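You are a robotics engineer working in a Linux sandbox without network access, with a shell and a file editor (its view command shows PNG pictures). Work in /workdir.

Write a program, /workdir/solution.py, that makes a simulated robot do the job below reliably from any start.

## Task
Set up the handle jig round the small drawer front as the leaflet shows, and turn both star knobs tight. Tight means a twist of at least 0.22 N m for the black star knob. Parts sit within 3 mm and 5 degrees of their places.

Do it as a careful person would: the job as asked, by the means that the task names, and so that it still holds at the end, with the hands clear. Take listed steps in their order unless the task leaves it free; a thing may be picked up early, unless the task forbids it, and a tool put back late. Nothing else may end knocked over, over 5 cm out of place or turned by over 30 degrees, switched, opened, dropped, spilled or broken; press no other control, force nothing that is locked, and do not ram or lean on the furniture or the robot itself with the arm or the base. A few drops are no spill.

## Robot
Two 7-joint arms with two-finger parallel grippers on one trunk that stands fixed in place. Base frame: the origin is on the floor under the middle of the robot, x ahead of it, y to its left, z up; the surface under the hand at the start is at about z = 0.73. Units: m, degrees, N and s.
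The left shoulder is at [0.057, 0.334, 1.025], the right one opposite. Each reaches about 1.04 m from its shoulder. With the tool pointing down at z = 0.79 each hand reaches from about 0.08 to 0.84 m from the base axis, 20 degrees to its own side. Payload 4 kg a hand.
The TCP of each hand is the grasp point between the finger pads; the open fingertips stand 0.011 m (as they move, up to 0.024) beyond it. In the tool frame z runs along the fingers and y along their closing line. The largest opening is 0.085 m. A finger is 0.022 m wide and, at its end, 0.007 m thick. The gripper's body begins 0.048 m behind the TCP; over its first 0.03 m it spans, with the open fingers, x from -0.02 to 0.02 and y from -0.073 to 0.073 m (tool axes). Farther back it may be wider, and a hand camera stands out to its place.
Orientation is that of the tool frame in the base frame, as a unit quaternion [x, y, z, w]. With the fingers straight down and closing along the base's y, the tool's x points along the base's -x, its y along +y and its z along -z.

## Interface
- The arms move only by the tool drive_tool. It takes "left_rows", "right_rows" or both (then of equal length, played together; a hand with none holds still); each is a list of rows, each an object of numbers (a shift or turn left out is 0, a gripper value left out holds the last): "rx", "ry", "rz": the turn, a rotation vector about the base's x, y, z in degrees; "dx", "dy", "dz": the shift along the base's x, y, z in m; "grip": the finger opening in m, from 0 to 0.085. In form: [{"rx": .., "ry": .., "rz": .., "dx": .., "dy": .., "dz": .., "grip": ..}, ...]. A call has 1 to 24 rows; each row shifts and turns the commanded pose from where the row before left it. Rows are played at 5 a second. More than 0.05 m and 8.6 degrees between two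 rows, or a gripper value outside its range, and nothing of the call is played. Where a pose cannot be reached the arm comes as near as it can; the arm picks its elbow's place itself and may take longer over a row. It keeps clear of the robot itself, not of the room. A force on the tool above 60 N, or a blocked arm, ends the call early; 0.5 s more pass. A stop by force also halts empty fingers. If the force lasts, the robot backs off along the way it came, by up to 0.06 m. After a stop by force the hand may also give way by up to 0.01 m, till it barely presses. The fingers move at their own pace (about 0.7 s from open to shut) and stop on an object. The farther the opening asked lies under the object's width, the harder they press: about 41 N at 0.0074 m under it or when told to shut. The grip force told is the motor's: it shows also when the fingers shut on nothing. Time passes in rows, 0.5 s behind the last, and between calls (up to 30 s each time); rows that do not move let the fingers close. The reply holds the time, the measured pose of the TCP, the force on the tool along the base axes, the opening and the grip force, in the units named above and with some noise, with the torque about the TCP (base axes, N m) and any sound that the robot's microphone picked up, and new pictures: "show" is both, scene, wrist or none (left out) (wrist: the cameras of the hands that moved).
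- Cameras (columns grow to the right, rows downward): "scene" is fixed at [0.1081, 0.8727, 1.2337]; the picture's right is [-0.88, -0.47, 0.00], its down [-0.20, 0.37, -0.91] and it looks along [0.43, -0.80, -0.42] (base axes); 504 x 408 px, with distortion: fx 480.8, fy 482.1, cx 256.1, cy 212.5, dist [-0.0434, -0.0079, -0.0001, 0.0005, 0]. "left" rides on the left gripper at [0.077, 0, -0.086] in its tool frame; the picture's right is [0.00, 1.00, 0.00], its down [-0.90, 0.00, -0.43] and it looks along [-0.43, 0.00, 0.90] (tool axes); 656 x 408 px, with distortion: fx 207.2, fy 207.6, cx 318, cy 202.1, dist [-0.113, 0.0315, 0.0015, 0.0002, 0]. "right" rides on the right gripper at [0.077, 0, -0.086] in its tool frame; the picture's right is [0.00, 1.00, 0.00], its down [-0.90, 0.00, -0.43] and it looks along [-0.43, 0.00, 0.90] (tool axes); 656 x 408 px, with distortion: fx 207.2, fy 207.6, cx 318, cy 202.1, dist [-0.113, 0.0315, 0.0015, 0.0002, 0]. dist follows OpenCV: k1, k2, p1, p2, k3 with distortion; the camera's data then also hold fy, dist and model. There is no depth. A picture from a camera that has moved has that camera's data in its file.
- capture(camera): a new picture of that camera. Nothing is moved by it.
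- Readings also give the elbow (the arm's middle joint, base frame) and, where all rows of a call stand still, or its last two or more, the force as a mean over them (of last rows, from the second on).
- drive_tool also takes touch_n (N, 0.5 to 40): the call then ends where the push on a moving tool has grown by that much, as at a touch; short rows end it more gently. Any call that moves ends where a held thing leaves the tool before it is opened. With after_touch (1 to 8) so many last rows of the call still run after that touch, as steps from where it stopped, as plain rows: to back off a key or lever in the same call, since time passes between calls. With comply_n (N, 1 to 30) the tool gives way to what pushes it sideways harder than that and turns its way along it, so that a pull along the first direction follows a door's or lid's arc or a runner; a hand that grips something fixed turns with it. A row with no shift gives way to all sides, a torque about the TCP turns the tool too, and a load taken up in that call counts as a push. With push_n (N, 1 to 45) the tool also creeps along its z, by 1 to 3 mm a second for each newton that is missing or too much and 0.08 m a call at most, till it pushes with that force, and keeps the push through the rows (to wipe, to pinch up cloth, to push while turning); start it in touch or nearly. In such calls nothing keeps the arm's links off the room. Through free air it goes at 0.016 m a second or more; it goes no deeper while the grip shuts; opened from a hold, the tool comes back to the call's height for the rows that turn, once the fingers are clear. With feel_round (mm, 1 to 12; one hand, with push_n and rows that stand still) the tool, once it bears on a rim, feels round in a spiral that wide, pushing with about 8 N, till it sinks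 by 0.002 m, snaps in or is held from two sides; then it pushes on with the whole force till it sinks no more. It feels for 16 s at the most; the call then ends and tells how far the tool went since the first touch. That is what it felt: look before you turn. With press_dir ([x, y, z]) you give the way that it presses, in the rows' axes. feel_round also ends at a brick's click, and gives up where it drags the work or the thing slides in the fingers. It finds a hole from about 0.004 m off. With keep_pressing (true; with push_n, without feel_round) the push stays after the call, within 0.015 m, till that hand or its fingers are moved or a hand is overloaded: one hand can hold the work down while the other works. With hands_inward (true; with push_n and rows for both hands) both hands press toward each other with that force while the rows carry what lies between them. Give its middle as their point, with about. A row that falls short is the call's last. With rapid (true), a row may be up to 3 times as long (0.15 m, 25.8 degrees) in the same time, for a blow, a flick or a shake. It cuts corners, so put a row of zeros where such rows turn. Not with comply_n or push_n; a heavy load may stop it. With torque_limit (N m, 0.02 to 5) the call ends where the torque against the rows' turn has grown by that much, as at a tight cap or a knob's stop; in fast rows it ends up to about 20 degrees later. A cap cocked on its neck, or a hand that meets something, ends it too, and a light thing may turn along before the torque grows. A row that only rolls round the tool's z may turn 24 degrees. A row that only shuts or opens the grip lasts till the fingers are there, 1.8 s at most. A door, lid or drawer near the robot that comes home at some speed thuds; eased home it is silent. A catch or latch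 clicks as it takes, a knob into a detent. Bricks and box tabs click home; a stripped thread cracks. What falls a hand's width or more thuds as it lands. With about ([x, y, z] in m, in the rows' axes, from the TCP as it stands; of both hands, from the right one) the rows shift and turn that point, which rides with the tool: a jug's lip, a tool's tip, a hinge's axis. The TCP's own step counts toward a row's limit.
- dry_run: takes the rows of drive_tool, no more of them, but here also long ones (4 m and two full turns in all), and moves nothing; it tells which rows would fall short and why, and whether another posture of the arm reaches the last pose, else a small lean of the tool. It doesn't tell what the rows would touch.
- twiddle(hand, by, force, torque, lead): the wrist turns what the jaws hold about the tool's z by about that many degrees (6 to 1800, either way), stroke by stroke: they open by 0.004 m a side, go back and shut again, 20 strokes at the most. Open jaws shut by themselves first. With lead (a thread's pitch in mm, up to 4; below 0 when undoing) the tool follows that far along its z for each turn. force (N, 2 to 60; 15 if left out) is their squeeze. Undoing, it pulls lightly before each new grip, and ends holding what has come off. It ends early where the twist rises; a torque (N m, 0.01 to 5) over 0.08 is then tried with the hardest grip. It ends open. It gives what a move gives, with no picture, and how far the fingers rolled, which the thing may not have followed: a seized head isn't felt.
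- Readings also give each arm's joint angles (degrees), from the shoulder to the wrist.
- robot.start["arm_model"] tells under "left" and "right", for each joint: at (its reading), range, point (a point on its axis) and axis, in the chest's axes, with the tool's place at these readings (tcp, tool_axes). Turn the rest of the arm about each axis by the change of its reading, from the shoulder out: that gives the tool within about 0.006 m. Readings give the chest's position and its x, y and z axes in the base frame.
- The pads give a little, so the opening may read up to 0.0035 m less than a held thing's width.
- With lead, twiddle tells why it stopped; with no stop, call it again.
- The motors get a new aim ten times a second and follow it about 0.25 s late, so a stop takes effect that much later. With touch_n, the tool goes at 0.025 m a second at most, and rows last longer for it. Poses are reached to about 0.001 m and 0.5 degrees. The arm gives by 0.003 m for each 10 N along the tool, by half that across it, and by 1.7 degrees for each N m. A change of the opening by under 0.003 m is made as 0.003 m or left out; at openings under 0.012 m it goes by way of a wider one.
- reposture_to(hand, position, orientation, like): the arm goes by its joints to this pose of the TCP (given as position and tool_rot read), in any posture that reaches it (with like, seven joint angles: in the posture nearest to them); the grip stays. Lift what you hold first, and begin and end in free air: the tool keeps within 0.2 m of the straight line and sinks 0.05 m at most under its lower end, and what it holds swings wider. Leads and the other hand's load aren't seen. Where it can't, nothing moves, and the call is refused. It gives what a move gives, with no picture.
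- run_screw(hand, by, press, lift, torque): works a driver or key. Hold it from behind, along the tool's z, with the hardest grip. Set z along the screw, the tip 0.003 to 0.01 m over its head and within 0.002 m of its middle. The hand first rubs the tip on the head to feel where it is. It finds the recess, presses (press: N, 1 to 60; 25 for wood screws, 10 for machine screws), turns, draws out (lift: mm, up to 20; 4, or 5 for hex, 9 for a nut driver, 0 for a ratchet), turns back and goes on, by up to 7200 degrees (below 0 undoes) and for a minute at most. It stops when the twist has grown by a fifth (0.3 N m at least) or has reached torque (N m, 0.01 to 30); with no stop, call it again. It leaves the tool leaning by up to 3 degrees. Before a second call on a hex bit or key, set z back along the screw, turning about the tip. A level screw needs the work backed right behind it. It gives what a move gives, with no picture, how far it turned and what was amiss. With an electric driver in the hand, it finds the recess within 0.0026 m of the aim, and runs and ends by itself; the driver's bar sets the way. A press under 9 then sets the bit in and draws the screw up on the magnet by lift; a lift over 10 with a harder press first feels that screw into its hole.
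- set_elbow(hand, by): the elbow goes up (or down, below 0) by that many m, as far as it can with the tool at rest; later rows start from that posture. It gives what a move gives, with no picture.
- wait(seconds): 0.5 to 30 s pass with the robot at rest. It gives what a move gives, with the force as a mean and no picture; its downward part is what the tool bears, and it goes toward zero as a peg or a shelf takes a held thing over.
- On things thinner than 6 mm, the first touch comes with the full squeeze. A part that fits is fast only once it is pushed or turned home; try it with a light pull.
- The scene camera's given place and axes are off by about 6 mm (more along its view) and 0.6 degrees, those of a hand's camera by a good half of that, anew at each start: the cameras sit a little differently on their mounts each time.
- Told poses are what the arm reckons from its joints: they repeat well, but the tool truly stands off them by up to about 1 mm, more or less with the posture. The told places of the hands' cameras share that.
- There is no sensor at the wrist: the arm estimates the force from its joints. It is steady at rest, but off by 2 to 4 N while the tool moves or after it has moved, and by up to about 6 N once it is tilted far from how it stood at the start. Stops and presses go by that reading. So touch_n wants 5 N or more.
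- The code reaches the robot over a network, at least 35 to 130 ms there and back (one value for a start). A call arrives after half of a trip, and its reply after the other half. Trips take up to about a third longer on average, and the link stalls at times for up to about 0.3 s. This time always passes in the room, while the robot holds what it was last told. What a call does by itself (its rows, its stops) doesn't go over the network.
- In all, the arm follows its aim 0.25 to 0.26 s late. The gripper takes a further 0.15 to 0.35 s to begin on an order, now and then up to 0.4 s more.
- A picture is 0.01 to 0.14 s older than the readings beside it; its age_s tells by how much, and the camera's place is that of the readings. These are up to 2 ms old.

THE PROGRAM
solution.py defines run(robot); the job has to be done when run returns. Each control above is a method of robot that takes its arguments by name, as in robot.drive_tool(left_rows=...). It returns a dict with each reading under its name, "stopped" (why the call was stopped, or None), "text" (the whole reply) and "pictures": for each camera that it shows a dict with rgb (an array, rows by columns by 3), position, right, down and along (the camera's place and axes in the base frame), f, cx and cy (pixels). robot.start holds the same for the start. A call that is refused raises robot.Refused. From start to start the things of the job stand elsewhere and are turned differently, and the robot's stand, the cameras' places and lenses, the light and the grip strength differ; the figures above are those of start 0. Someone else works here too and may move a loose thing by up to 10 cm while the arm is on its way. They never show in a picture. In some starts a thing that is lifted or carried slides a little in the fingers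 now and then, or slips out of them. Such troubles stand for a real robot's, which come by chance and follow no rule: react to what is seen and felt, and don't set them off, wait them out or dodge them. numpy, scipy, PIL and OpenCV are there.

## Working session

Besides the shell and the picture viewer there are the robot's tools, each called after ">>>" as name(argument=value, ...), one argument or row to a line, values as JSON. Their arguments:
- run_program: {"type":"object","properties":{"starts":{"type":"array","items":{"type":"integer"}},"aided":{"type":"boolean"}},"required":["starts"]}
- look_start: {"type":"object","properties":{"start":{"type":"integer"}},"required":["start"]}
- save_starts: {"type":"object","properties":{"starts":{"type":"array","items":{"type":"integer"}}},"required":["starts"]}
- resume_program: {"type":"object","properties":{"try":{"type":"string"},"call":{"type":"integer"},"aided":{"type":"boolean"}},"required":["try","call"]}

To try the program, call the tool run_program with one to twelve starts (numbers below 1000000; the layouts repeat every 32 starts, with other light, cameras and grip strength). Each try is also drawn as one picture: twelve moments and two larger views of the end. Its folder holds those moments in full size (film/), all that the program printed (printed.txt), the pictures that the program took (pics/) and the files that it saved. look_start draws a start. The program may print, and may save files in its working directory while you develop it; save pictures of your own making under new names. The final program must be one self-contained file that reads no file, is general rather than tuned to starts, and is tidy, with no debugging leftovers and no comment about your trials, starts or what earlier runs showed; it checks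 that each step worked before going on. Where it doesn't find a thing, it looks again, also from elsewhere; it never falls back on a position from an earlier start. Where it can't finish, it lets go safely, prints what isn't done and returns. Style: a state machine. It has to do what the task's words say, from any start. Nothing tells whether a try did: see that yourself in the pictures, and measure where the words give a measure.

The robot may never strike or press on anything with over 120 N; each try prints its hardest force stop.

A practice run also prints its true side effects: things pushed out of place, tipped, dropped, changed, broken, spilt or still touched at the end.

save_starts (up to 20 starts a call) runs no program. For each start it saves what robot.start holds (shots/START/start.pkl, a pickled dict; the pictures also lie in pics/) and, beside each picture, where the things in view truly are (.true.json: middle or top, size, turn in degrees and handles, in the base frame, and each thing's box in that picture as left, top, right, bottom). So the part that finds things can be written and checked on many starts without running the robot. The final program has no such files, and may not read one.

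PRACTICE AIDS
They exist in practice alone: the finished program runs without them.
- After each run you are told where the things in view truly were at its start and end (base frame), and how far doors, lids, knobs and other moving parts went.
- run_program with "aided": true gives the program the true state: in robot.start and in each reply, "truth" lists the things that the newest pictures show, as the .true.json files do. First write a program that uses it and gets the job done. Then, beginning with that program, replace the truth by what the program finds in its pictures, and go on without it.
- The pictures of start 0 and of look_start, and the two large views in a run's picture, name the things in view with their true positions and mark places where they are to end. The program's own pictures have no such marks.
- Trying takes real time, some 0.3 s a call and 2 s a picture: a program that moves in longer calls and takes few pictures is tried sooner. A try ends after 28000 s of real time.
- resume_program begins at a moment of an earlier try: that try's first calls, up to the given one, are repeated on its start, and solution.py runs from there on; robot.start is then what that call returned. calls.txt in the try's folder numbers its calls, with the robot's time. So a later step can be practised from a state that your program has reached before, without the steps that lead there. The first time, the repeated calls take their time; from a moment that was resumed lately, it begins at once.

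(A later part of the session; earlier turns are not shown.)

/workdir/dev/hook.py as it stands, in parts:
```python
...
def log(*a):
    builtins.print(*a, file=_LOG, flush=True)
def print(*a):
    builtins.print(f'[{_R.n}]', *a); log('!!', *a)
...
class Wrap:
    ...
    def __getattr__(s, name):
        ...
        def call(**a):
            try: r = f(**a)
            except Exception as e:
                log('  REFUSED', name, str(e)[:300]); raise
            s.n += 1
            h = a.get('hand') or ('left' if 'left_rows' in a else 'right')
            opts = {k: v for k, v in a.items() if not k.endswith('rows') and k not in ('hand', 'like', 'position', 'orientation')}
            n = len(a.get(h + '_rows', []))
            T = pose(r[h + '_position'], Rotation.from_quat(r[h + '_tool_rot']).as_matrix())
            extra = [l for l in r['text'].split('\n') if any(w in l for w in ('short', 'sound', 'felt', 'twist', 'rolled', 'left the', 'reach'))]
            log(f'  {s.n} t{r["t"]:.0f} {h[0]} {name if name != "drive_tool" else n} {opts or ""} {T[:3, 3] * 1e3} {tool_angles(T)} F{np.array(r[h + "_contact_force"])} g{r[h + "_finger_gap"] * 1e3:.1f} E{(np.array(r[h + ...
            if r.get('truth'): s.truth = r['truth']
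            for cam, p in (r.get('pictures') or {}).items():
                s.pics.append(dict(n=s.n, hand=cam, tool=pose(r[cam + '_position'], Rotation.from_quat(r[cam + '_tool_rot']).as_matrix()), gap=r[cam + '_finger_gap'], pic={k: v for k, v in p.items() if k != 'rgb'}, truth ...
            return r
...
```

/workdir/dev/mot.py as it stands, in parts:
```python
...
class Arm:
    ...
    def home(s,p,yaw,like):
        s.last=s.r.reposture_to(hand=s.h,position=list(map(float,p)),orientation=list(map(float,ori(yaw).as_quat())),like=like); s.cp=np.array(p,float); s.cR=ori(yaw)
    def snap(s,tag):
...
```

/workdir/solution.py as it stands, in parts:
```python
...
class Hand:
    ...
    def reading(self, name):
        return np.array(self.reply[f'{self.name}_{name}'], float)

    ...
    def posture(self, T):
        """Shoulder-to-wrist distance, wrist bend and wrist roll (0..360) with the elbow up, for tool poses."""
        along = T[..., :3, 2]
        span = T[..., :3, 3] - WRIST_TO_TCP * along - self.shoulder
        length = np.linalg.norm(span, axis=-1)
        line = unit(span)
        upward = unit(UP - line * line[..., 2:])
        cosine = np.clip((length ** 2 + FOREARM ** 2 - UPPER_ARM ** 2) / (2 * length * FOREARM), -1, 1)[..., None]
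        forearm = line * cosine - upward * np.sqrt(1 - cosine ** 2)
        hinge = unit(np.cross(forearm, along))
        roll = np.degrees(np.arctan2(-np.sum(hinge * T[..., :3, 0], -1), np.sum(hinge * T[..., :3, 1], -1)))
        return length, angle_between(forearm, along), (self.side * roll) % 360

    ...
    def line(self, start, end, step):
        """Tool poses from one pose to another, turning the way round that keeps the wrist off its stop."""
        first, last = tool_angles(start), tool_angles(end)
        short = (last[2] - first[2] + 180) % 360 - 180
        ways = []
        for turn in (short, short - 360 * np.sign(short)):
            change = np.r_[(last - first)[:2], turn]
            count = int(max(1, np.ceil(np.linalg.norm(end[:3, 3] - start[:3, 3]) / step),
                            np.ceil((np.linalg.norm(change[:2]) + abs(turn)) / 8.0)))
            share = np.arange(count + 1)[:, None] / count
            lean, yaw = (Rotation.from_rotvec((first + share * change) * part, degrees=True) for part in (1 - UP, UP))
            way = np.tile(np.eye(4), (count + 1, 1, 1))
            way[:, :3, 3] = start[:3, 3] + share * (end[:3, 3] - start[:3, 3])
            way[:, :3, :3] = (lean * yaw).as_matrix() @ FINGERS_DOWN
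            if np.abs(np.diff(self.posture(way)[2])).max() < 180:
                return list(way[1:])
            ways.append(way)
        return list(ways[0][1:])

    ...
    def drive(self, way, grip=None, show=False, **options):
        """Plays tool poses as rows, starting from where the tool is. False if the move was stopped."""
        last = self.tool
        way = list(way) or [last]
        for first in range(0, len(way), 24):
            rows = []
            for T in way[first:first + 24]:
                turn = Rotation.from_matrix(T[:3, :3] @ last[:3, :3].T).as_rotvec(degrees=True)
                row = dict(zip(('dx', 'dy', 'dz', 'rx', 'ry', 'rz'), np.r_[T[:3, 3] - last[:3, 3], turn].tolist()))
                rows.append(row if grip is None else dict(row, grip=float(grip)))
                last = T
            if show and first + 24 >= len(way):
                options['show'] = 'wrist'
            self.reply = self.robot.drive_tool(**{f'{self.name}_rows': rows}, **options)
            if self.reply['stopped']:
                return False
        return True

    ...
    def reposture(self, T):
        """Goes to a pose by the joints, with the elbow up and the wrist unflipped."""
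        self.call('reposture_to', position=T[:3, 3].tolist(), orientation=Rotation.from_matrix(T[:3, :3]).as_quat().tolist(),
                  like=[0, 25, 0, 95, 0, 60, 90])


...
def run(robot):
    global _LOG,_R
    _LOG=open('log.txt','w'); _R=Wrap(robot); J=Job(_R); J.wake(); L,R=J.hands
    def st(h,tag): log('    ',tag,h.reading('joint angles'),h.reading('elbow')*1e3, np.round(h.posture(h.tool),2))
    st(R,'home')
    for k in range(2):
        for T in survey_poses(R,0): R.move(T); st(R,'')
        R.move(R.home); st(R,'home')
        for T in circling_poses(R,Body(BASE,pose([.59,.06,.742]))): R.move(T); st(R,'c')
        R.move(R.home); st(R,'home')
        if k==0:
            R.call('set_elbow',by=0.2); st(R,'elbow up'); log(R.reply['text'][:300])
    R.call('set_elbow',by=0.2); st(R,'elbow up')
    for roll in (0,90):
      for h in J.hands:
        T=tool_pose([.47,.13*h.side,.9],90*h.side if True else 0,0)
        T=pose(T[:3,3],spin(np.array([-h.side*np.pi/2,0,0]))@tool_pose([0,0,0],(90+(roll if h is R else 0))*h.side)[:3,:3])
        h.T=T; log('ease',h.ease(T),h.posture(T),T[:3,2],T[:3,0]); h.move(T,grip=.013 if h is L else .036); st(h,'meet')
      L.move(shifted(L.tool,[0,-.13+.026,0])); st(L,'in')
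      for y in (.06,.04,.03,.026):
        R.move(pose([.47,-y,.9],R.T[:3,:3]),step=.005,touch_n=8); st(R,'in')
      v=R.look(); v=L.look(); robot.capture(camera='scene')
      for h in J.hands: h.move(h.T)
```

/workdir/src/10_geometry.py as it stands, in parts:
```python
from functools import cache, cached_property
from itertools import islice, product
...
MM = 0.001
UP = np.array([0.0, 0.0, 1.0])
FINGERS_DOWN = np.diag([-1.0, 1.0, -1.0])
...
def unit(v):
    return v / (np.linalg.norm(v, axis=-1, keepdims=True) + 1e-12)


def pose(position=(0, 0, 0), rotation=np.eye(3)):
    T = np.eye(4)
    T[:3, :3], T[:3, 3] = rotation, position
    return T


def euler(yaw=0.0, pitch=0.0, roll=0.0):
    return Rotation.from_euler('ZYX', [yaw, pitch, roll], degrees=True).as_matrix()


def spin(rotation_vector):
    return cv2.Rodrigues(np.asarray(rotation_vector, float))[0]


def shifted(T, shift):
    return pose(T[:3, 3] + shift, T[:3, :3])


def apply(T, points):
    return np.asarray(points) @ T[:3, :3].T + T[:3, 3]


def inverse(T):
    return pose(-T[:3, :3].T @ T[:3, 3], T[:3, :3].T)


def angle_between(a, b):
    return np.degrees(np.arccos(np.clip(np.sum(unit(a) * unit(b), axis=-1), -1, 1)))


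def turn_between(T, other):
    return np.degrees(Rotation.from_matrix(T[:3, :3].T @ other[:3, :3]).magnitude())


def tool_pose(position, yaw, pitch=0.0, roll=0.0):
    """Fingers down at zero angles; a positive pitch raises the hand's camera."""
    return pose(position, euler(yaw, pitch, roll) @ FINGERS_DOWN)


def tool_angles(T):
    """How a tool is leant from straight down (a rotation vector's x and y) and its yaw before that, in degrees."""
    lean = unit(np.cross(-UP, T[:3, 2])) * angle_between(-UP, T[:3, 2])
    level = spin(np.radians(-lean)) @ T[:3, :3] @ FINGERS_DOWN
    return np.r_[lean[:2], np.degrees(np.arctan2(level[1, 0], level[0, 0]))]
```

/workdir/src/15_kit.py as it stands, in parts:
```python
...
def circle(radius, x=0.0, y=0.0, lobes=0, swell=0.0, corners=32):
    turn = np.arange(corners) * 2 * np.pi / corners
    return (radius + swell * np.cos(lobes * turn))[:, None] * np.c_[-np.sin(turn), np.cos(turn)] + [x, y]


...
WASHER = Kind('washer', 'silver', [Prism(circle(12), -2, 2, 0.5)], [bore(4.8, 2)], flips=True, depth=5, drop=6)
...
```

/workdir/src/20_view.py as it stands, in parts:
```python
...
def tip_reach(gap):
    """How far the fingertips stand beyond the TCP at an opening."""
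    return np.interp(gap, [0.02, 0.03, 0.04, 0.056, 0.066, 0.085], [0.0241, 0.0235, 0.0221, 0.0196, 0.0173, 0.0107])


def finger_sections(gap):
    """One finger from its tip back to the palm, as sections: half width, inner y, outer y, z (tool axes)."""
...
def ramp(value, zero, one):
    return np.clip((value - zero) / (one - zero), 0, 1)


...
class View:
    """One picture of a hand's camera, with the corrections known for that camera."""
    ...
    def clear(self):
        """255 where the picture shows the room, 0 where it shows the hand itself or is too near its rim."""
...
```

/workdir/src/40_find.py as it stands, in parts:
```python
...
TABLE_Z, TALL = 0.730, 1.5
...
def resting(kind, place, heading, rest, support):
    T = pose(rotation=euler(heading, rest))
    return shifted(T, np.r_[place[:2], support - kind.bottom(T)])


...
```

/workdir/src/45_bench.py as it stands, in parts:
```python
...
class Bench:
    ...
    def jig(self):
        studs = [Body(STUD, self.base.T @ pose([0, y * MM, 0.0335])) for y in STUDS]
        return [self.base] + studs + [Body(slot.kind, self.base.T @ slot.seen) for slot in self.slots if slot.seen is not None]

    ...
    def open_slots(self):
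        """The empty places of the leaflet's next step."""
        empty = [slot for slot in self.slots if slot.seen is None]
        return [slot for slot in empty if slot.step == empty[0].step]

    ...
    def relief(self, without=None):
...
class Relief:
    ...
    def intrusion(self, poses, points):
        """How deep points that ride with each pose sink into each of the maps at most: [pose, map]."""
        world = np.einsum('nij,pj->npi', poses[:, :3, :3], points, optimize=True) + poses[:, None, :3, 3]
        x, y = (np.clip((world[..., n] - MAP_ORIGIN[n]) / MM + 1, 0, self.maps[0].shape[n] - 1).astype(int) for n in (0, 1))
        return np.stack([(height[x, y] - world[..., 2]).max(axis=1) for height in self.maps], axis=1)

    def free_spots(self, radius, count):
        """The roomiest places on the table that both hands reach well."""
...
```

```bash
cd /workdir && python - <<'EOF'
L=open('runs/013_start1/log.txt').read().split('\n')
prev=''
for l in L:
    if l.startswith('     '): print(prev.split('[')[1].split(']')[0][:20] if '[' in prev else '', ' '.join(l.split())[:110])
    elif 'short' in l or 'stopped' in l or 'ease' in l or 'REF' in l: print(l[:330])
    if l.startswith('  ') and not l.startswith('     '): prev=l.replace("{'touch_n': 8}",'')
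EOF
```

```text
 379.6 -360.1 1020.1 home [ -9.4 4.1 -4. 107.4 0.3 68.6 94.9] [ 87.9 -339.8 1445. ] [ 0.4 68.6 85. ]
 380.6 -359.7 1020.  [ -9.3 4.2 -4.1 107.3 0.4 68.6 95.3] [ 89.1 -340. 1444. ] [ 0.4 68.6 84.4]
 499.4 -120.2 1099.7 [ 16.4 24.9 -15.7 65.7 6.9 89.9 39.6] [ 230. -285.8 1407. ] [ 0.6 89.5 135.5]
 581.3 -330.4 1100.  [ 0.9 29.5 2.4 57.1 -1.5 93.4 0.9] [ 266.9 -331.9 1391.1] [ 0.7 93.4 180.1]
 399.9 -399.4  920.2 [-22.9 15.3 -13.9 115.1 5. 50. 96.4] [ 159. -378. 1431.1] [ 0.4 49.7 78.8]
 399.8 -249.9  919.2 [ -2.5 16.5 -19.3 114.3 6.9 50.6 69.4] [ 177. -340.9 1428.9] [ 0.4 50.2 103.3]
 399.7 -100.5  920.  [ 17.9 23.5 -21.7 104.1 10.4 54.2 46.2] [ 219.7 -284.9 1411.1] [ 0.5 53.4 123.7]
660.2 -99.9 920.  [ 14.9 53.7 -17.3 46.5 14.1 81.5 62.7] [ 387.9 -249. 1274.8] [ 0.7 80.5 110.8]
 670.4 -249.7  920.6 [ -0.2 49. -18. 56.5 13.8 76.3 74.6] [ 376. -337.1 1303.1] [ 0.7 75.4 97.6]
 680.1 -399.9  919.5 [-13.8 50.4 -18.1 53.7 14. 77.6 88.8] [ 372. -413.1 1295. ] [ 0.7 76.7 83.7]
 679.9 -340.6  920.1 [-0.5 48.7 1.5 54.8 -1.2 77. 2. ] [ 376. -338.1 1303. ] [ 0.7 77.1 178.7]
 500.4 -249.5  919.8 [ 10.6 25.9 0.4 97.6 0. 56.1 -10.5] [ 242. -300.9 1403. ] [ 0.5 56. 190.8]
 329.  -250.7  919.9 [ 14.4 6.7 -1.8 126.1 0.2 47.1 -16.6] [ 108.9 -323. 1443. ] [ 0.3 47. 196.5]
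 380.4 -360.  1020.2 home [ -4. 3.9 1.8 107.6 -0.2 68.5 96. ] [ 88.1 -337.2 1445.2] [ 0.4 68.5 84.3]
586.2  51.  883.7 c [ 45.9 56.2 28.3 49.4 -23.7 78.9 -134.4] [ 309. -81.9 1256. ] [ 0.7 76.4 325.8]
522.   93.6 870.  c [ 63. 61.4 28.8 46.1 -1.1 83.5 -106.4] [ 233.9 -2. 1222.8] [ 0.7 85.5 297.6]
528.5  25.2 886.8 c [ 42. 45.6 10.4 67.8 -8.3 67.6 -51.6] [ 287. -132. 1319.] [ 0.6 67.2 237. ]
512.2 -23.2 876.  c [32.9 35. -2.4 92. 3.2 42.8 -6.5] [ 265. -204.1 1370.1] [ 0.5 42.7 185. ]
562.8 -33.4 886.1 c [ 22.7 46.1 -15.6 68.5 12.1 67.1 41.3] [ 340.9 -219. 1318.1] [ 0.6 66.2 130.9]
586.7 -84.3 870.  c [ -6.3 50.6 -35.4 76.9 2.1 55.1 81.8] [ 380. -371.9 1294.9] [ 0.6 59.7 76.1]
568.8  17.9 892.4 c [ 40.1 60.3 -10.3 40.4 26.4 93.3 51.8] [ 343. -98.8 1233.9] [ 0.7 91.8 124.9]
603.9 -17.7 886.6 c [ 18.9 53.8 -27.4 55.7 22.7 74.8 98. ] [ 382. -227. 1275.9] [ 0.7 72.5 69.8]
 379.6 -360.3 1019.1 home [-22.7 4.5 -18.2 107.3 1.3 68.2 93.8] [ 86.1 -347.1 1444.1] [ 0.4 68. 84.8]
 379.7 -360.2 1019.1 elbow up [-22.6 4.6 -18.2 107.3 1.5 68.3 93.7] [ 87.1 -347. 1444. ] [ 0.4 68.2 84.7]
 379.6 -360.3 1020.5 [-22.6 4.5 -18.2 107.1 1.4 68.5 93.8] [ 87.1 -347. 1444. ] [ 0.4 68.4 84.6]
 500.5 -119.8 1099.2 [ 12.1 26.5 -23.7 64.5 10.4 91.3 37.1] [ 242.9 -297. 1402. ] [ 0.6 90.6 135.1]
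 579.2 -330.5 1100.3 [-2.9 29.4 -5. 57.4 2.2 93.3 -1.9] [ 265.9 -346. 1392. ] [ 0.7 93.2 180.2]
 400.8 -400.3  920.  [-29.4 16.1 -21.4 115. 7.3 49.9 94.4] [ 157.1 -390.9 1430.2] [ 0.4 49.4 77.5]
 400.2 -249.2  920.5 [ -7.1 17.1 -25.7 114.1 10. 51.1 66. ] [ 179.1 -350.8 1428.1] [ 0.4 50.3 104.3]
399.8 -99.7 920.1 [ 14. 24.4 -27.2 103.8 13.2 54.6 43.1] [ 228. -294.1 1409. ] [ 0.5 53.4 124.1]
 660.7 -100.5  920.2 [ 13.2 53.9 -21.8 47.1 17.7 81.3 60.8] [ 391.1 -258.1 1274.1] [ 0.7 79.9 111. ]
 669.1 -250.1  920.5 [ -1.9 49.6 -22.4 56.3 17.3 77. 72.9] [ 378. -347.2 1299. ] [ 0.7 75.7 97.5]
 680.7 -399.7  920.1 [-15.3 51.2 -22.3 52.9 17.4 78.7 87.4] [ 373.1 -422.2 1289.9] [ 0.7 77.4 83.5]
 678.5 -339.5  920.3 [-2.6 48.5 -4.1 55.3 3.4 76.5 -0.8] [ 374. -350. 1304.] [ 0.7 76.5 179.2]
 501.2 -250.7  919.2 [ 6. 26.5 -5.8 97.1 3.1 56.5 -12.8] [ 246.9 -315.8 1402. ] [ 0.5 56.3 190. ]
 329.7 -250.3  919.8 [ 8.9 6.9 -8.2 126. 1.5 46.8 -18.4] [ 110.2 -328.1 1442.8] [ 0.3 46.6 197.1]
 380.7 -359.7 1019.9 home [ -9.7 4.3 -4.7 107.2 0.7 68.7 94.6] [ 90. -341. 1444.] [ 0.4 68.6 85.3]
584.9  51.4 887.  c [ 44.7 55.3 24. 49.5 -19.8 78.2 -136.2] [ 310.9 -90. 1262.2] [ 0.7 76.5 326.1]
522.4  92.8 870.  c [ 61.3 61.2 24.4 45.5 2.4 84. -107.9] [ 243. -8. 1224.9] [ 0.7 86. 297.4]
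529.   25.3 886.3 c [ 39.2 45.2 4.4 68.3 -3.5 66.4 -54.2] [ 295. -145. 1321.] [ 0.6 66.5 236.5]
513.  -23.5 876.9 c [ 29.6 35.5 -7.7 91.4 8.1 43.8 -11. ] [ 274.1 -215. 1368.2] [ 0.5 43.4 185.8]
562.5 -33.3 885.4 c [ 20.1 47. -21.1 68.3 16.2 67.7 38.6] [ 348.9 -230.2 1314.1] [ 0.6 66.3 130.7]
586.2 -84.3 870.5 c [ -8.5 51.8 -40.4 77.3 7.4 54.7 78. ] [ 383. -384.9 1288. ] [ 0.6 59. 75.9]
568.   18.7 892.6 c [ 38.7 60.8 -15.1 40.1 30. 94.3 50.2] [ 349. -104.8 1232.1] [ 0.7 92.1 125.1]
604.  -17.9 886.4 c [ 17.4 54.5 -31.8 56.1 26.7 75.3 95.8] [ 387. -234.1 1272.1] [ 0.7 72.1 69.9]
 378.9 -360.4 1019.1 home [-30.8 4.9 -26.7 107.3 2. 68.1 93.4] [ 85. -352.1 1443.8] [ 0.4 67.9 84.2]
 378.9 -359.9 1019.3 elbow up [-30.5 5.1 -26.8 107.1 2.2 68.4 93. ] [ 85.9 -353.1 1444. ] [ 0.4 68.3 84.5]
ease -0.48874510310986985 (np.float64(0.44239716319162803), np.float64(92.18810143390756), np.float64(8.225097937802603)) [ 0. -1. -0.] [-0. -0.  1.]
469.9 129.2 901.  meet [-27.1 66. -17.2 107.7 -68.2 78.2 167.7] [ 399. 509.9 1198. ] [ 0.4 92.3 7.6]
ease -0.48874510310986985 (np.float64(0.44239716319162803), np.float64(92.18810143390756), np.float64(8.225097937802603)) [ 0.  1. -0.] [-0.  0.  1.]
  52 t125 r 12  [ 432.8 -226.1  957.5] [ 49.9  -0.4 -88.6] F[ 0.9 -2.5 -0.4] g36.0 E[ 217 -473 1387] stopped in row 9 (right hand): the arm was blocked (upper arm on something outside); the commanded pose is now the measured one 
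 432.8 -226.1  957.5 meet [-40.6 30.7 -28.9 112.3 -39.8 60.6 131.4] [ 217.2 -473.2 1387.9] [ 0.4 70.4 37.9]
468.9  24.7 901.3 in [-17.7 67.5 -23.9 110.4 -80.3 69. 172.6] [ 427.9 453. 1187.9] [ 0.4 90.1 5.6]
  54 t129 r 24 {'touch_n': 8} [ 439.3 -200.7  955.9] [ 54.2  -0.6 -87.1] F[ 2.4 -3.6 -0.6] g36.0 E[ 235 -475 1378] stopped in row 7 (right hand): the arm was blocked (upper arm on something outside); the commanded pose is now the measured one 
 439.3 -200.7  955.9 in [-38.2 33.3 -28.3 113.2 -45. 59.6 136.7] [ 235.9 -475.9 1378.2] [ 0.4 70.8 33.1]
  55 t132 r 24 {'touch_n': 8} [ 445.3 -171.   952.7] [ 58.7  -0.4 -85.7] F[ 1.9 -2.5 -0.3] g36.0 E[ 260 -476 1364] stopped in row 8 (right hand): the arm was blocked (upper arm on something outside); the commanded pose is now the measured one 
 445.3 -171.   952.7 in [-34.8 36.4 -27.3 113.8 -50.8 59. 142.1] [ 260.2 -476.1 1364.8] [ 0.4 71.4 28.5]
  56 t135 r 24 {'touch_n': 8} [ 449.8 -131.7  944.2] [ 65.4   0.1 -85.3] F[-0.2 -1.  -1.4] g36.0 E[ 296 -478 1339] stopped in row 9 (right hand): the arm was blocked; the commanded pose is now the measured one 
 449.8 -131.7  944.2 in [-30.9 42.1 -27. 114.9 -58.7 58.3 149.8] [ 296.9 -478.9 1339.2] [ 0.4 73.2 22. ]
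  57 t139 r 24 {'touch_n': 8} [455.8 -76.1 927.8] [ 76.3   1.5 -86. ] F[ 0.2 -0.8 -0.7] g36.0 E[ 359 -485 1277] stopped in row 13 (right hand): the arm was blocked (upper arm on something outside); the commanded pose is now the measured one 
455.8 -76.1 927.8 in [-26.3 53.4 -28.5 114.2 -68.2 58.7 160. ] [ 359.1 -485. 1277.9] [ 0.4 79. 13.6]
  61 t144 r 3  [456.  -83.8 925.2] [ 79.6   2.5 -84.6] F[-1.8 -2.8 -0.7] g36.0 E[ 370 -485 1264] stopped in row 3 (right hand): the arm was blocked (upper arm on something outside); the commanded pose is now the measured one 
ease -0.48874510310986985 (np.float64(0.44239716319162803), np.float64(92.18810143390756), np.float64(8.225097937802603)) [ 0. -1. -0.] [-0. -0.  1.]
469.2 128.3 900.  meet [-27.6 66.2 -18.3 107.2 -67.1 77.2 166.5] [ 398. 513. 1197.] [ 0.4 92.2 8.2]
ease 1.9811898566092438 (np.float64(0.44239716319162803), np.float64(92.18810143390756), np.float64(98.22509793780262)) [ 0.  1. -0.] [1. 0. 0.]
 470.1 -130.3  899.9 meet [-23.9 64.8 -12.5 107.3 -69.7 81.9 78.2] [ 405.1 -489. 1204.9] [ 0.4 91.9 98.7]
469.1  24.6 900.5 in [-18.3 67.8 -25. 109.6 -78.7 68.1 171.2] [ 427.1 458.1 1185.9] [ 0.4 90.1 6.3]
470.2 -59.7 900.3 in [-17.7 65.8 -17. 109.7 -77.8 76.1 81.7] [ 423. -451.8 1198.9] [ 0.4 90.8 96.2]
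469.4 -39.7 899.7 in [-15.8 66.1 -18.2 110. -80.2 74.5 82.7] [ 428. -440.1 1197.1] [ 0.4 90.4 95.7]
470.5 -29.9 899.9 in [-14.9 66.3 -18.9 109.9 -81.3 73.8 82.8] [ 429.9 -434. 1195.9] [ 0.4 90.3 95.7]
470.3 -26.  899.6 in [-14.3 66.1 -18.9 109.6 -81.3 73.6 81.9] [ 430.9 -429.9 1196.8] [ 0.4 90. 96.8]
```

```bash
cd /workdir && cat > src/60_plan.py <<'EOF'


# ---------------------------------------------------------------------------------------------- planning grasps and ways

LOOK_HEIGHT = 0.045
STAND_OFF = pose([0, 0, -0.07])


@cache
def hand_points(*gaps):
    """Points over the hand's skin, in the tool frame, with the fingers at each of these openings."""
    points = []
    for gap in gaps:
        sections = finger_sections(gap)
        for half, inner, outer, z in np.vstack([np.linspace(*pair, 3, endpoint=False) for pair in zip(sections, sections[1:])]):
            across = (inner, (inner + outer) / 2, outer) if z > sections[1, 3] else (outer - 0.007, outer)
            points += product(np.linspace(-half, half, 5), across + tuple(-y for y in across), [z])
    points += [(*rim, z) for z in (-0.07, -0.1, -0.14) for rim in circle(0.043, corners=20)]
    points += [(*rim, z) for z in (-0.17, -0.24, -0.32) for rim in circle(0.052, corners=16)]
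    points += [(*rim, z) for z in (-0.072, -0.095, -0.12) for rim in circle(0.024, 0.085, corners=10)]
    points += product((0.05, 0.085), (-0.045, 0, 0.045), (-0.14, -0.18))
    return np.array(points)


def distance_from_hand(poses, points, gap):
    """How near to a hand points come that ride with each of these poses in its tool frame."""
    x, y, z = np.moveaxis(carried(poses, points), -1, 0)
    sections = finger_sections(gap)
    half, inner, outer = (np.interp(-z, -sections[:, 3], sections[:, n]) for n in range(3))
    gripper = np.max([np.abs(x) - half, inner - np.abs(y), np.abs(y) - outer, z - sections[0, 3]], axis=0)
    camera = np.maximum(np.hypot(x - 0.075, y) - 0.045, z + 0.07)
    return np.minimum(gripper, camera).min(axis=1)


def part_points(kind):
    return kind.edges[kind.edge_owner < len(kind.prisms), :3]


class Grip:
    """Two opposite sides of a thing for the fingers to close on, with the tool poses (in its frame) that do so.

    holds: for each, the way the fingers point, where the middle of their tips is, and what it costs.
    """

    def __init__(self, across, width, holds):
        self.across, self.width = across, width
        self.poses = np.array([pose(tips - tip_reach(width) * along, np.c_[np.cross(closing, along), closing, along])
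                               for closing in (across, -across) for along, tips, _ in holds])
        self.costs = np.tile([cost for _, _, cost in holds], 2)


@cache
def main_grip(kind):
    """The grip on a thing's top, by which it can be put into the jig."""
    offsets = (0, -15, 15, -30, 30) if kind.long else (0, -3.5, 3.5, -7, 7)
    backs = [back for back in (0, 1.5, 3, 4.5) if back == 0 or back * MM < kind.depth / 2 - 0.001]
    holds = []
    for lean, offset, back in product(np.arange(-180, 180, 7.5), offsets, backs):
        if min(abs(lean), 180 - abs(lean)) <= (22.5 if kind is WASHER else 45 if kind.long else 90):
            along = spin(np.radians(lean) * kind.across) @ -UP
            tips = (kind.size[2] - kind.depth) / 2 * UP + (kind.depth / 2 - back * MM) * along
            holds.append((along, tips + offset * MM * np.cross(kind.across, along), 0.25 * back + abs(offset) / max(offsets) * 0.8))
    return Grip(kind.across, kind.width, holds)


@cache
def spare_grip(kind):
    """A grip that leaves a thing's top free for the other hand: across a long thing's thickness, or on a shank."""
    if kind.long:
        (_, _, low), (side, _, high) = kind.prisms[0].corners.min(axis=0), kind.prisms[0].corners.max(axis=0)
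        return Grip(UP, high - low, [(way * np.eye(3)[0], np.array([way * (0.012 - side), y, (low + high) / 2]), 0)
                                     for way, y in product((-1, 1), (-0.025, 0.025))])
    if len(kind.prisms) == 1:
        return main_grip(kind)
    _, radius, shoulder = kind.prisms[1].corners.max(axis=0)
    holds = []
    for way, slant in product((-1, 1), np.arange(0, 91, 15)):
        along, _, edge = (euler(90 - 90 * way) @ euler(0, -slant)).T
        corner = np.array([way * np.interp(slant, [0, 45, 90], [0.004, 0, -0.011]), 0, shoulder - 0.002])
        holds.append((along, corner - 0.011 * edge, 0))
    return Grip(kind.across, 2 * radius, holds)


def lean_of(poses):
    return angle_between(poses[..., :3, 2], -UP)


@dataclass
class Hold:
    """One way to take a part: the tool's pose in the part's frame and in the room, and the fingers' openings."""
    hand: Hand
    body: Body
    grasp: np.ndarray
    pick: np.ndarray
    width: float
    opening: float
    cost: float


@dataclass
class Plan:
    """One carry, to a slot, to the table, or to a meeting with the other hand, which then carries on."""
    hold: Hold
    goal: np.ndarray
    cost: float
    slot: Slot = None
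    drop: float = 0.0
    then: 'Plan' = None
    misses: int = 0


def effort(ease):
    return np.where(ease > 0.05, 1.5 * ramp(ease, 0.8, 0) ** 2, np.inf)


def strain(hand, poses):
    """What it costs a hand to work at these poses and a little above them; inf where it cannot."""
    raised = poses.copy()
    raised[:, 2, 3] += 0.06
    lean = lean_of(poses)
    cost = effort(np.minimum(hand.ease(poses), hand.ease(raised))) + (lean / 30) ** 2
    for balked in hand.balked:
        cost += 2 * ((np.linalg.norm(poses[:, :3, 3] - balked[:3, 3], axis=1) < 0.03)
                     & (np.abs(poses[:, :3, 1] @ balked[:3, 1]) > 0.9))
    return np.where((lean < 66) & (np.abs(poses[:, 2, 1]) < 0.5), cost, np.inf)


def crowding(intrusion):
    """What it costs to come so near to other things; inf where the hand would touch them."""
    return np.array([0, 0.25, 0.9, 3.0, np.inf])[np.sum(intrusion > -0.0008, axis=1)]


def wrist_turn(hand, poses, others):
    return 0.002 * np.abs(hand.posture(poses)[2] - hand.posture(others)[2])


def holds_on(hand, body, grip, relief):
    """The ways in which a hand can take a part where it lies, the cheapest first, and each grasp only once."""
    kind = body.kind
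    twins = kind.twins(body.T)
    twins = twins[(np.abs(twins[:, 2, :3] @ grip.across) < 0.45) & ((twins[:, 2, 2] > -0.5) | (not kind.flips))]
    if kind.fold == 0 and abs(body.T[2, 2]) < 0.97:
        twins = twins[np.abs(twins[:, 2, 1]) < 0.05]
    # A long part swings into line between the pads, so the hand may roll a little to reach it.
    rolls = np.array([0, -4, 4, -8, 8] if kind.long else [0])
    tips = pose(tip_reach(grip.width) * UP)
    rolled = np.array([tips @ pose(rotation=euler(roll=roll)) @ inverse(tips) for roll in rolls])
    twin, grasp, roll = np.indices((len(twins), len(grip.poses), len(rolls))).reshape(3, -1)
    picks = twins[twin] @ grip.poses[grasp] @ rolled[roll]
    costs = grip.costs[grasp] + 0.4 * np.abs(rolls[roll]) + strain(hand, picks) + wrist_turn(hand, picks, hand.tool)
    order, holds = np.argsort(costs)[:np.isfinite(costs).sum()], {}
    openings = grip.width + np.array([0.016, 0.010, 0.006])
    for batch in np.split(order, range(500, len(order), 500)) if len(order) else ():
        extra = np.array([crowding(relief.intrusion(picks[batch], hand_points(grip.width, opening))) + penalty
                          for opening, penalty in zip(openings, (0, 0.3, 1.0))])
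        for n, opening, cost in zip(batch, openings[extra.argmin(axis=0)], costs[batch] + extra.min(axis=0)):
            if cost < (holds[grasp[n]].cost if grasp[n] in holds else np.inf):
                holds[grasp[n]] = Hold(hand, body, grip.poses[grasp[n]], picks[n], grip.width, opening, cost)
        if len(holds) > 150:
            break
    return sorted(holds.values(), key=lambda hold: hold.cost)


def plan_carry(holds, goals, relief):
    """The cheapest carry with one of these holds of one hand to one of the goals, which are (pose, slot); or None."""
    if not holds or not goals:
        return None
    hand, kind, width, best = holds[0].hand, holds[0].body.kind, holds[0].width, None
    hold, goal = np.indices((len(holds), len(goals))).reshape(2, -1)
    picks, grasps, costs = (np.array([getattr(each, name) for each in holds])[hold] for name in ('pick', 'grasp', 'cost'))
    places = np.array([T for T, _ in goals])[goal] @ grasps
    costs = costs + strain(hand, places) + wrist_turn(hand, places, picks) + 0.5 * np.linalg.norm((places - picks)[:, :2, 3], axis=1)
    for batch in np.split(np.argsort(costs), range(200, len(costs), 200)):
        if costs[batch[0]] >= cost_of(best):
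            break
        intrusion = relief.intrusion(places[batch], hand_points(width, width + 0.007))
        drops = np.maximum(intrusion[:, 0] + 0.001, 0)
        totals = costs[batch] + 0.3 * crowding(intrusion - drops[:, None]) + 150 * drops
        totals[drops > (kind.drop if goals[0][1] else 0.003)] = np.inf
        if totals.min() < cost_of(best):
            n = totals.argmin()
            place, slot = goals[goal[batch[n]]]
            best = Plan(holds[hold[batch[n]]], place, totals[n], slot, drops[n])
    return best


def cost_of(plan):
    return plan.cost if plan else np.inf


@cache
def meeting_poses():
    """Tool poses in the air in front of the robot, turned every way that points down or level."""
    turns = [euler(bearing, lean) @ euler(yaw) @ FINGERS_DOWN
             for bearing, lean, yaw in product(range(0, 360, 30), range(15, 106, 15), range(0, 360, 30))]
    return np.array([pose(place, turn) for place in product((0.42, 0.5), (0.0, 0.1), (0.86,)) for turn in turns])


def plan_meeting(hold, taker, take, gap, relief):
    """Where a held part suits the other hand best, whose tool is to be at take in its frame: that pose and its cost."""
    giving = meeting_poses().copy()
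    sides = [(hold.hand, np.eye(4), hold.width), (taker, inverse(hold.grasp) @ take, gap)]
    costs = sum(effort(np.minimum(hand.ease(giving @ tool), hand.ease(giving @ tool @ STAND_OFF)) - 0.3)
                + (lean_of(giving @ tool) / 90) ** 2 + 10 * np.maximum(hand.side * apply_to(giving @ tool, WRIST)[:, 1] - 0.3, 0)
                for hand, tool, _ in sides)
    order = np.argsort(costs)[:40]
    giving, costs = giving[order], costs[order]
    rise = np.max([relief.intrusion(giving @ tool @ back, hand_points(opening))[:, 3] + 0.02
                   for _, tool, opening in sides for back in (np.eye(4), STAND_OFF)], axis=0).clip(0)
    costs = np.where(rise < 0.1, costs + 10 * rise, np.inf)
    best = costs.argmin()
    return shifted(giving[best], rise[best] * UP) @ inverse(hold.grasp), costs[best]


def plan_handover(holds, taker, goals, relief):
    """The cheapest way to turn a part over by passing it to the other hand, which takes it to a goal; or None."""
    best = None
    for hold in holds[:6]:
        grip = main_grip(hold.body.kind)
        straight, gap = np.flatnonzero(lean_of(grip.poses) < 1), grip.width + 0.014
        twins = hold.body.kind.twins(np.eye(4))[::1 if hold.body.kind.fold else 6]
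        twin, grasp = (index.ravel() for index in np.meshgrid(np.arange(len(twins)), straight))
        takes = twins[twin] @ grip.poses[grasp]
        beside = inverse(hold.grasp) @ takes
        room = np.minimum(distance_from_hand(beside, hand_points(grip.width, gap), hold.width),
                          distance_from_hand(np.linalg.inv(beside), hand_points(hold.width), gap))
        costs = np.where(room > 0.004, grip.costs[grasp] + ramp(room, 0.007, 0.004), np.inf)
        for n in np.argsort(costs)[:min(np.isfinite(costs).sum(), 6)]:
            meeting, cost = plan_meeting(hold, taker, takes[n], gap, relief)
            taking = Hold(taker, hold.body, grip.poses[grasp[n]], meeting @ takes[n], grip.width, gap, hold.cost + costs[n] + cost)
            then = plan_carry([taking], goals, relief)
            if cost_of(then) < cost_of(best):
                best = Plan(hold, meeting, then.cost, then=then)
    return best


def slot_goals(bench, kind):
    return [(T, slot) for slot in bench.open_slots() if slot.kind is kind
            for T in kind.twins(bench.base.T @ slot.local) if T[2, 2] > 0]


def table_goals(body, relief):
    """Free places on the table for a part that is to rest as it does now, or as near to that as it can."""
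    kind = body.kind
    rest = 0 if body.upright else min(kind.rests, key=lambda rest: abs(rest - angle_between(body.T[:3, 2], UP)))
    return [(resting(kind, spot, heading, rest, TABLE_Z), None)
            for spot in relief.free_spots(kind.radius, 5) for heading in range(0, 360, 20)]


def plan_route(hand, end, relief, points):
    """Tool poses that lead to a pose: up, across as low as is safe, and down. None if no way is clear."""
    start = hand.tool
    hub = np.array([0.44, 0.2 * hand.side])
    for detour, height in product((False, True), np.r_[0, np.arange(0.78, 1.0, 0.01)]):
        first, last = (shifted(T, max(height - T[2, 3], 0) * UP) for T in (start, end))
        stops = [first, last]
        if detour:
            stops[1:1] = [pose(np.r_[hub, max(first[2, 3], last[2, 3])], T[:3, :3]) for T in (start, end)]
        way = np.array([first] + hand.lines(stops, 0.012))
        ease = hand.ease(way)
        if ease.min() > min(0.02, ease[0] - 0.01) and relief.intrusion(way, points)[:, 2].max() < -0.006:
            return [*stops, end]
    return None
EOF
python - <<'EOF'
p='src/10_geometry.py'; s=open(p).read()
s=s.replace("from functools","from dataclasses import dataclass\nfrom functools")
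s=s.replace('''def inverse(T):''','''def carried(poses, points):
    """The points as each of many poses carries them: [pose, point, axis]."""
    return np.einsum('nij,pj->npi', poses[:, :3, :3], points, optimize=True) + poses[:, None, :3, 3]


def inverse(T):''')
open(p,'w').write(s)
p='src/45_bench.py'; s=open(p).read()
s=s.replace("world = np.einsum('nij,pj->npi', poses[:, :3, :3], points, optimize=True) + poses[:, None, :3, 3]","world = carried(poses, points)")
open(p,'w').write(s)
p='src/60_plan.py'; s=open(p).read()
s=s.replace("apply_to(giving @ tool, WRIST)[:, 1]","wrist_of(giving @ tool)[:, 1]")
open(p,'w').write(s)
EOF
cat > src/50_hand.py <<'EOF'


# ---------------------------------------------------------------------------------------------- arms

UPPER_ARM, FOREARM, WRIST_TO_TCP = 0.421, 0.314, 0.3095
OPEN = 0.085


def wrist_of(T):
    return T[..., :3, 3] - WRIST_TO_TCP * T[..., :3, 2]


class Hand:
    """One arm: its readings and the moves that it makes. balked: tool poses at which it has failed."""

    def __init__(self, robot, name):
        self.robot, self.name = robot, name
        self.side = 1 if name == 'left' else -1
        self.shoulder = np.array([0.06, 0.33 * self.side, 1.025])
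        self.home = tool_pose([0.38, 0.36 * self.side, 1.02], 90 * self.side)
        self.mount, self.calibrated, self.table_colour = np.eye(4), False, None
        self.reply, self.balked = robot.start, []

    def reading(self, name):
        return np.array(self.reply[f'{self.name}_{name}'], float)

    @property
    def tool(self):
        return pose(self.reading('position'), Rotation.from_quat(self.reading('tool_rot')).as_matrix())

    @property
    def gap(self):
        return float(self.reading('finger_gap'))

    def posture(self, T):
        """Shoulder-to-wrist distance, wrist bend and wrist roll (0..360) with the elbow up, for tool poses."""
        along, span = T[..., :3, 2], wrist_of(T) - self.shoulder
        length = np.linalg.norm(span, axis=-1)
        line = unit(span)
        upward = unit(UP - line * line[..., 2:])
        cosine = np.clip((length ** 2 + FOREARM ** 2 - UPPER_ARM ** 2) / (2 * length * FOREARM), -1, 1)[..., None]
        forearm = line * cosine - upward * np.sqrt(1 - cosine ** 2)
        hinge = unit(np.cross(forearm, along))
        roll = np.degrees(np.arctan2(-np.sum(hinge * T[..., :3, 0], -1), np.sum(hinge * T[..., :3, 1], -1)))
        return length, angle_between(forearm, along), (self.side * roll) % 360

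    def ease(self, T):
        """Above zero where the arm reaches a tool pose, clear of the other at its home; one or more if in comfort."""
        length, bend, roll = self.posture(T)
        apart = np.minimum(*(np.linalg.norm(point[..., :2] - self.home[:2, 3] * [1, -1], axis=-1)
                             for point in (T[..., :3, 3], wrist_of(T))))
        return np.min([(0.729 - length) / 0.03, (length - 0.27) / 0.03, (bend - 16) / 15, (112 - bend) / 10,
                       (roll - 18) / 20, (342 - roll) / 20, (apart - 0.22) / 0.05], axis=0)

    def line(self, start, end, step):
        """Tool poses from one pose to another, turning the way round that keeps the wrist off its stop."""
        first, last = tool_angles(start), tool_angles(end)
        short = (last[2] - first[2] + 180) % 360 - 180
        ways = []
        for turn in (short, short - 360 * np.sign(short)):
            change = np.r_[(last - first)[:2], turn]
            count = int(max(1, np.ceil(np.linalg.norm(end[:3, 3] - start[:3, 3]) / step),
                            np.ceil((np.linalg.norm(change[:2]) + abs(turn)) / 7.0)))
            share = np.arange(count + 1)[:, None] / count
            lean, yaw = (Rotation.from_rotvec((first + share * change) * part, degrees=True) for part in (1 - UP, UP))
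            way = np.tile(np.eye(4), (count + 1, 1, 1))
            way[:, :3, 3] = start[:3, 3] + share * (end[:3, 3] - start[:3, 3])
            way[:, :3, :3] = (lean * yaw).as_matrix() @ FINGERS_DOWN
            if np.abs(np.diff(self.posture(way)[2])).max() < 180:
                return list(way[1:])
            ways.append(way)
        return list(ways[0][1:])

    def lines(self, stops, step):
        return [T for start, end in zip(stops, stops[1:]) if not np.allclose(start, end, atol=1e-5)
                for T in self.line(start, end, step)]

    def call(self, control, **arguments):
        self.reply = getattr(self.robot, control)(hand=self.name, **arguments)

    def drive(self, way, grip=None, **options):
        """Plays tool poses as the rows of one call, starting from where the tool is. False if it was stopped."""
        rows = []
        for last, T in zip([self.tool, *way], way):
            turn = Rotation.from_matrix(T[:3, :3] @ last[:3, :3].T).as_rotvec(degrees=True)
            row = dict(zip(('dx', 'dy', 'dz', 'rx', 'ry', 'rz'), np.r_[T[:3, 3] - last[:3, 3], turn].tolist()))
            rows.append(row if grip is None else dict(row, grip=float(grip)))
        self.reply = self.robot.drive_tool(**{f'{self.name}_rows': rows}, **options)
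        return not self.reply['stopped']

    def move(self, *stops, step=0.04, **options):
        """Goes through poses along straight lines, minding the elbow on the way. False if it did not get there."""
        way = self.lines([self.tool, *stops], step) or [self.tool]
        while way:
            leaning = np.cumsum([angle_between(a[:3, 2], b[:3, 2]) + 0.2 * turn_between(a, b) for a, b in zip([self.tool, *way], way)])
            count = int(np.clip(np.sum(0.0025 * leaning < 0.45 - self.side * self.reading('elbow')[1]), 2, 24))
            stretch, way = way[:count], way[count:]
            if not self.drive(stretch, **options) or np.linalg.norm((self.tool - stretch[-1])[:3, 3]) > 0.007:
                return False
            if turn_between(self.tool, stretch[-1]) > 3:
                return False
            if way:
                way[:1] = self.line(self.tool, way[0], 1.2 * step)
            if leaning[len(stretch) - 1] > 1:
                self.tuck_elbow()
        return True

    def tuck_elbow(self):
        """Raises an elbow that has swung out to the side, where it could meet the room."""
        elbow = self.reading('elbow')
        swing = (elbow - self.shoulder) @ unit(np.cross(UP, wrist_of(self.tool) - self.shoulder))
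        if self.side * elbow[1] > 0.385 and self.side * swing > 0.035:
            self.call('set_elbow', by=0.2)

    def settle(self, T, points):
        """Goes to a pose, and makes up for what the arm falls short by, as it shows at these points of the tool frame."""
        for _ in range(5):
            miss = apply(self.tool, points) - apply(T, points)
            if np.linalg.norm(miss * [1, 1, 0.4], axis=1).max() < 0.0005:
                break
            if not self.move(T, step=0.01):
                return False
        return True

    def set_fingers(self, gap):
        self.drive([self.tool] * 2, grip=gap)

    def look(self):
        self.drive([self.tool], show='wrist')
        return View(self.reply['pictures'][self.name], self, self.tool, self.gap)

    def reposture(self, T):
        """Goes to a pose by the joints, with the elbow up and the wrist unflipped."""
        self.call('reposture_to', position=T[:3, 3].tolist(), orientation=Rotation.from_matrix(T[:3, :3]).as_quat().tolist(),
                  like=[0, 25, 0, 95, 0, 60, 90])
EOF
```

```text
(no output)
```

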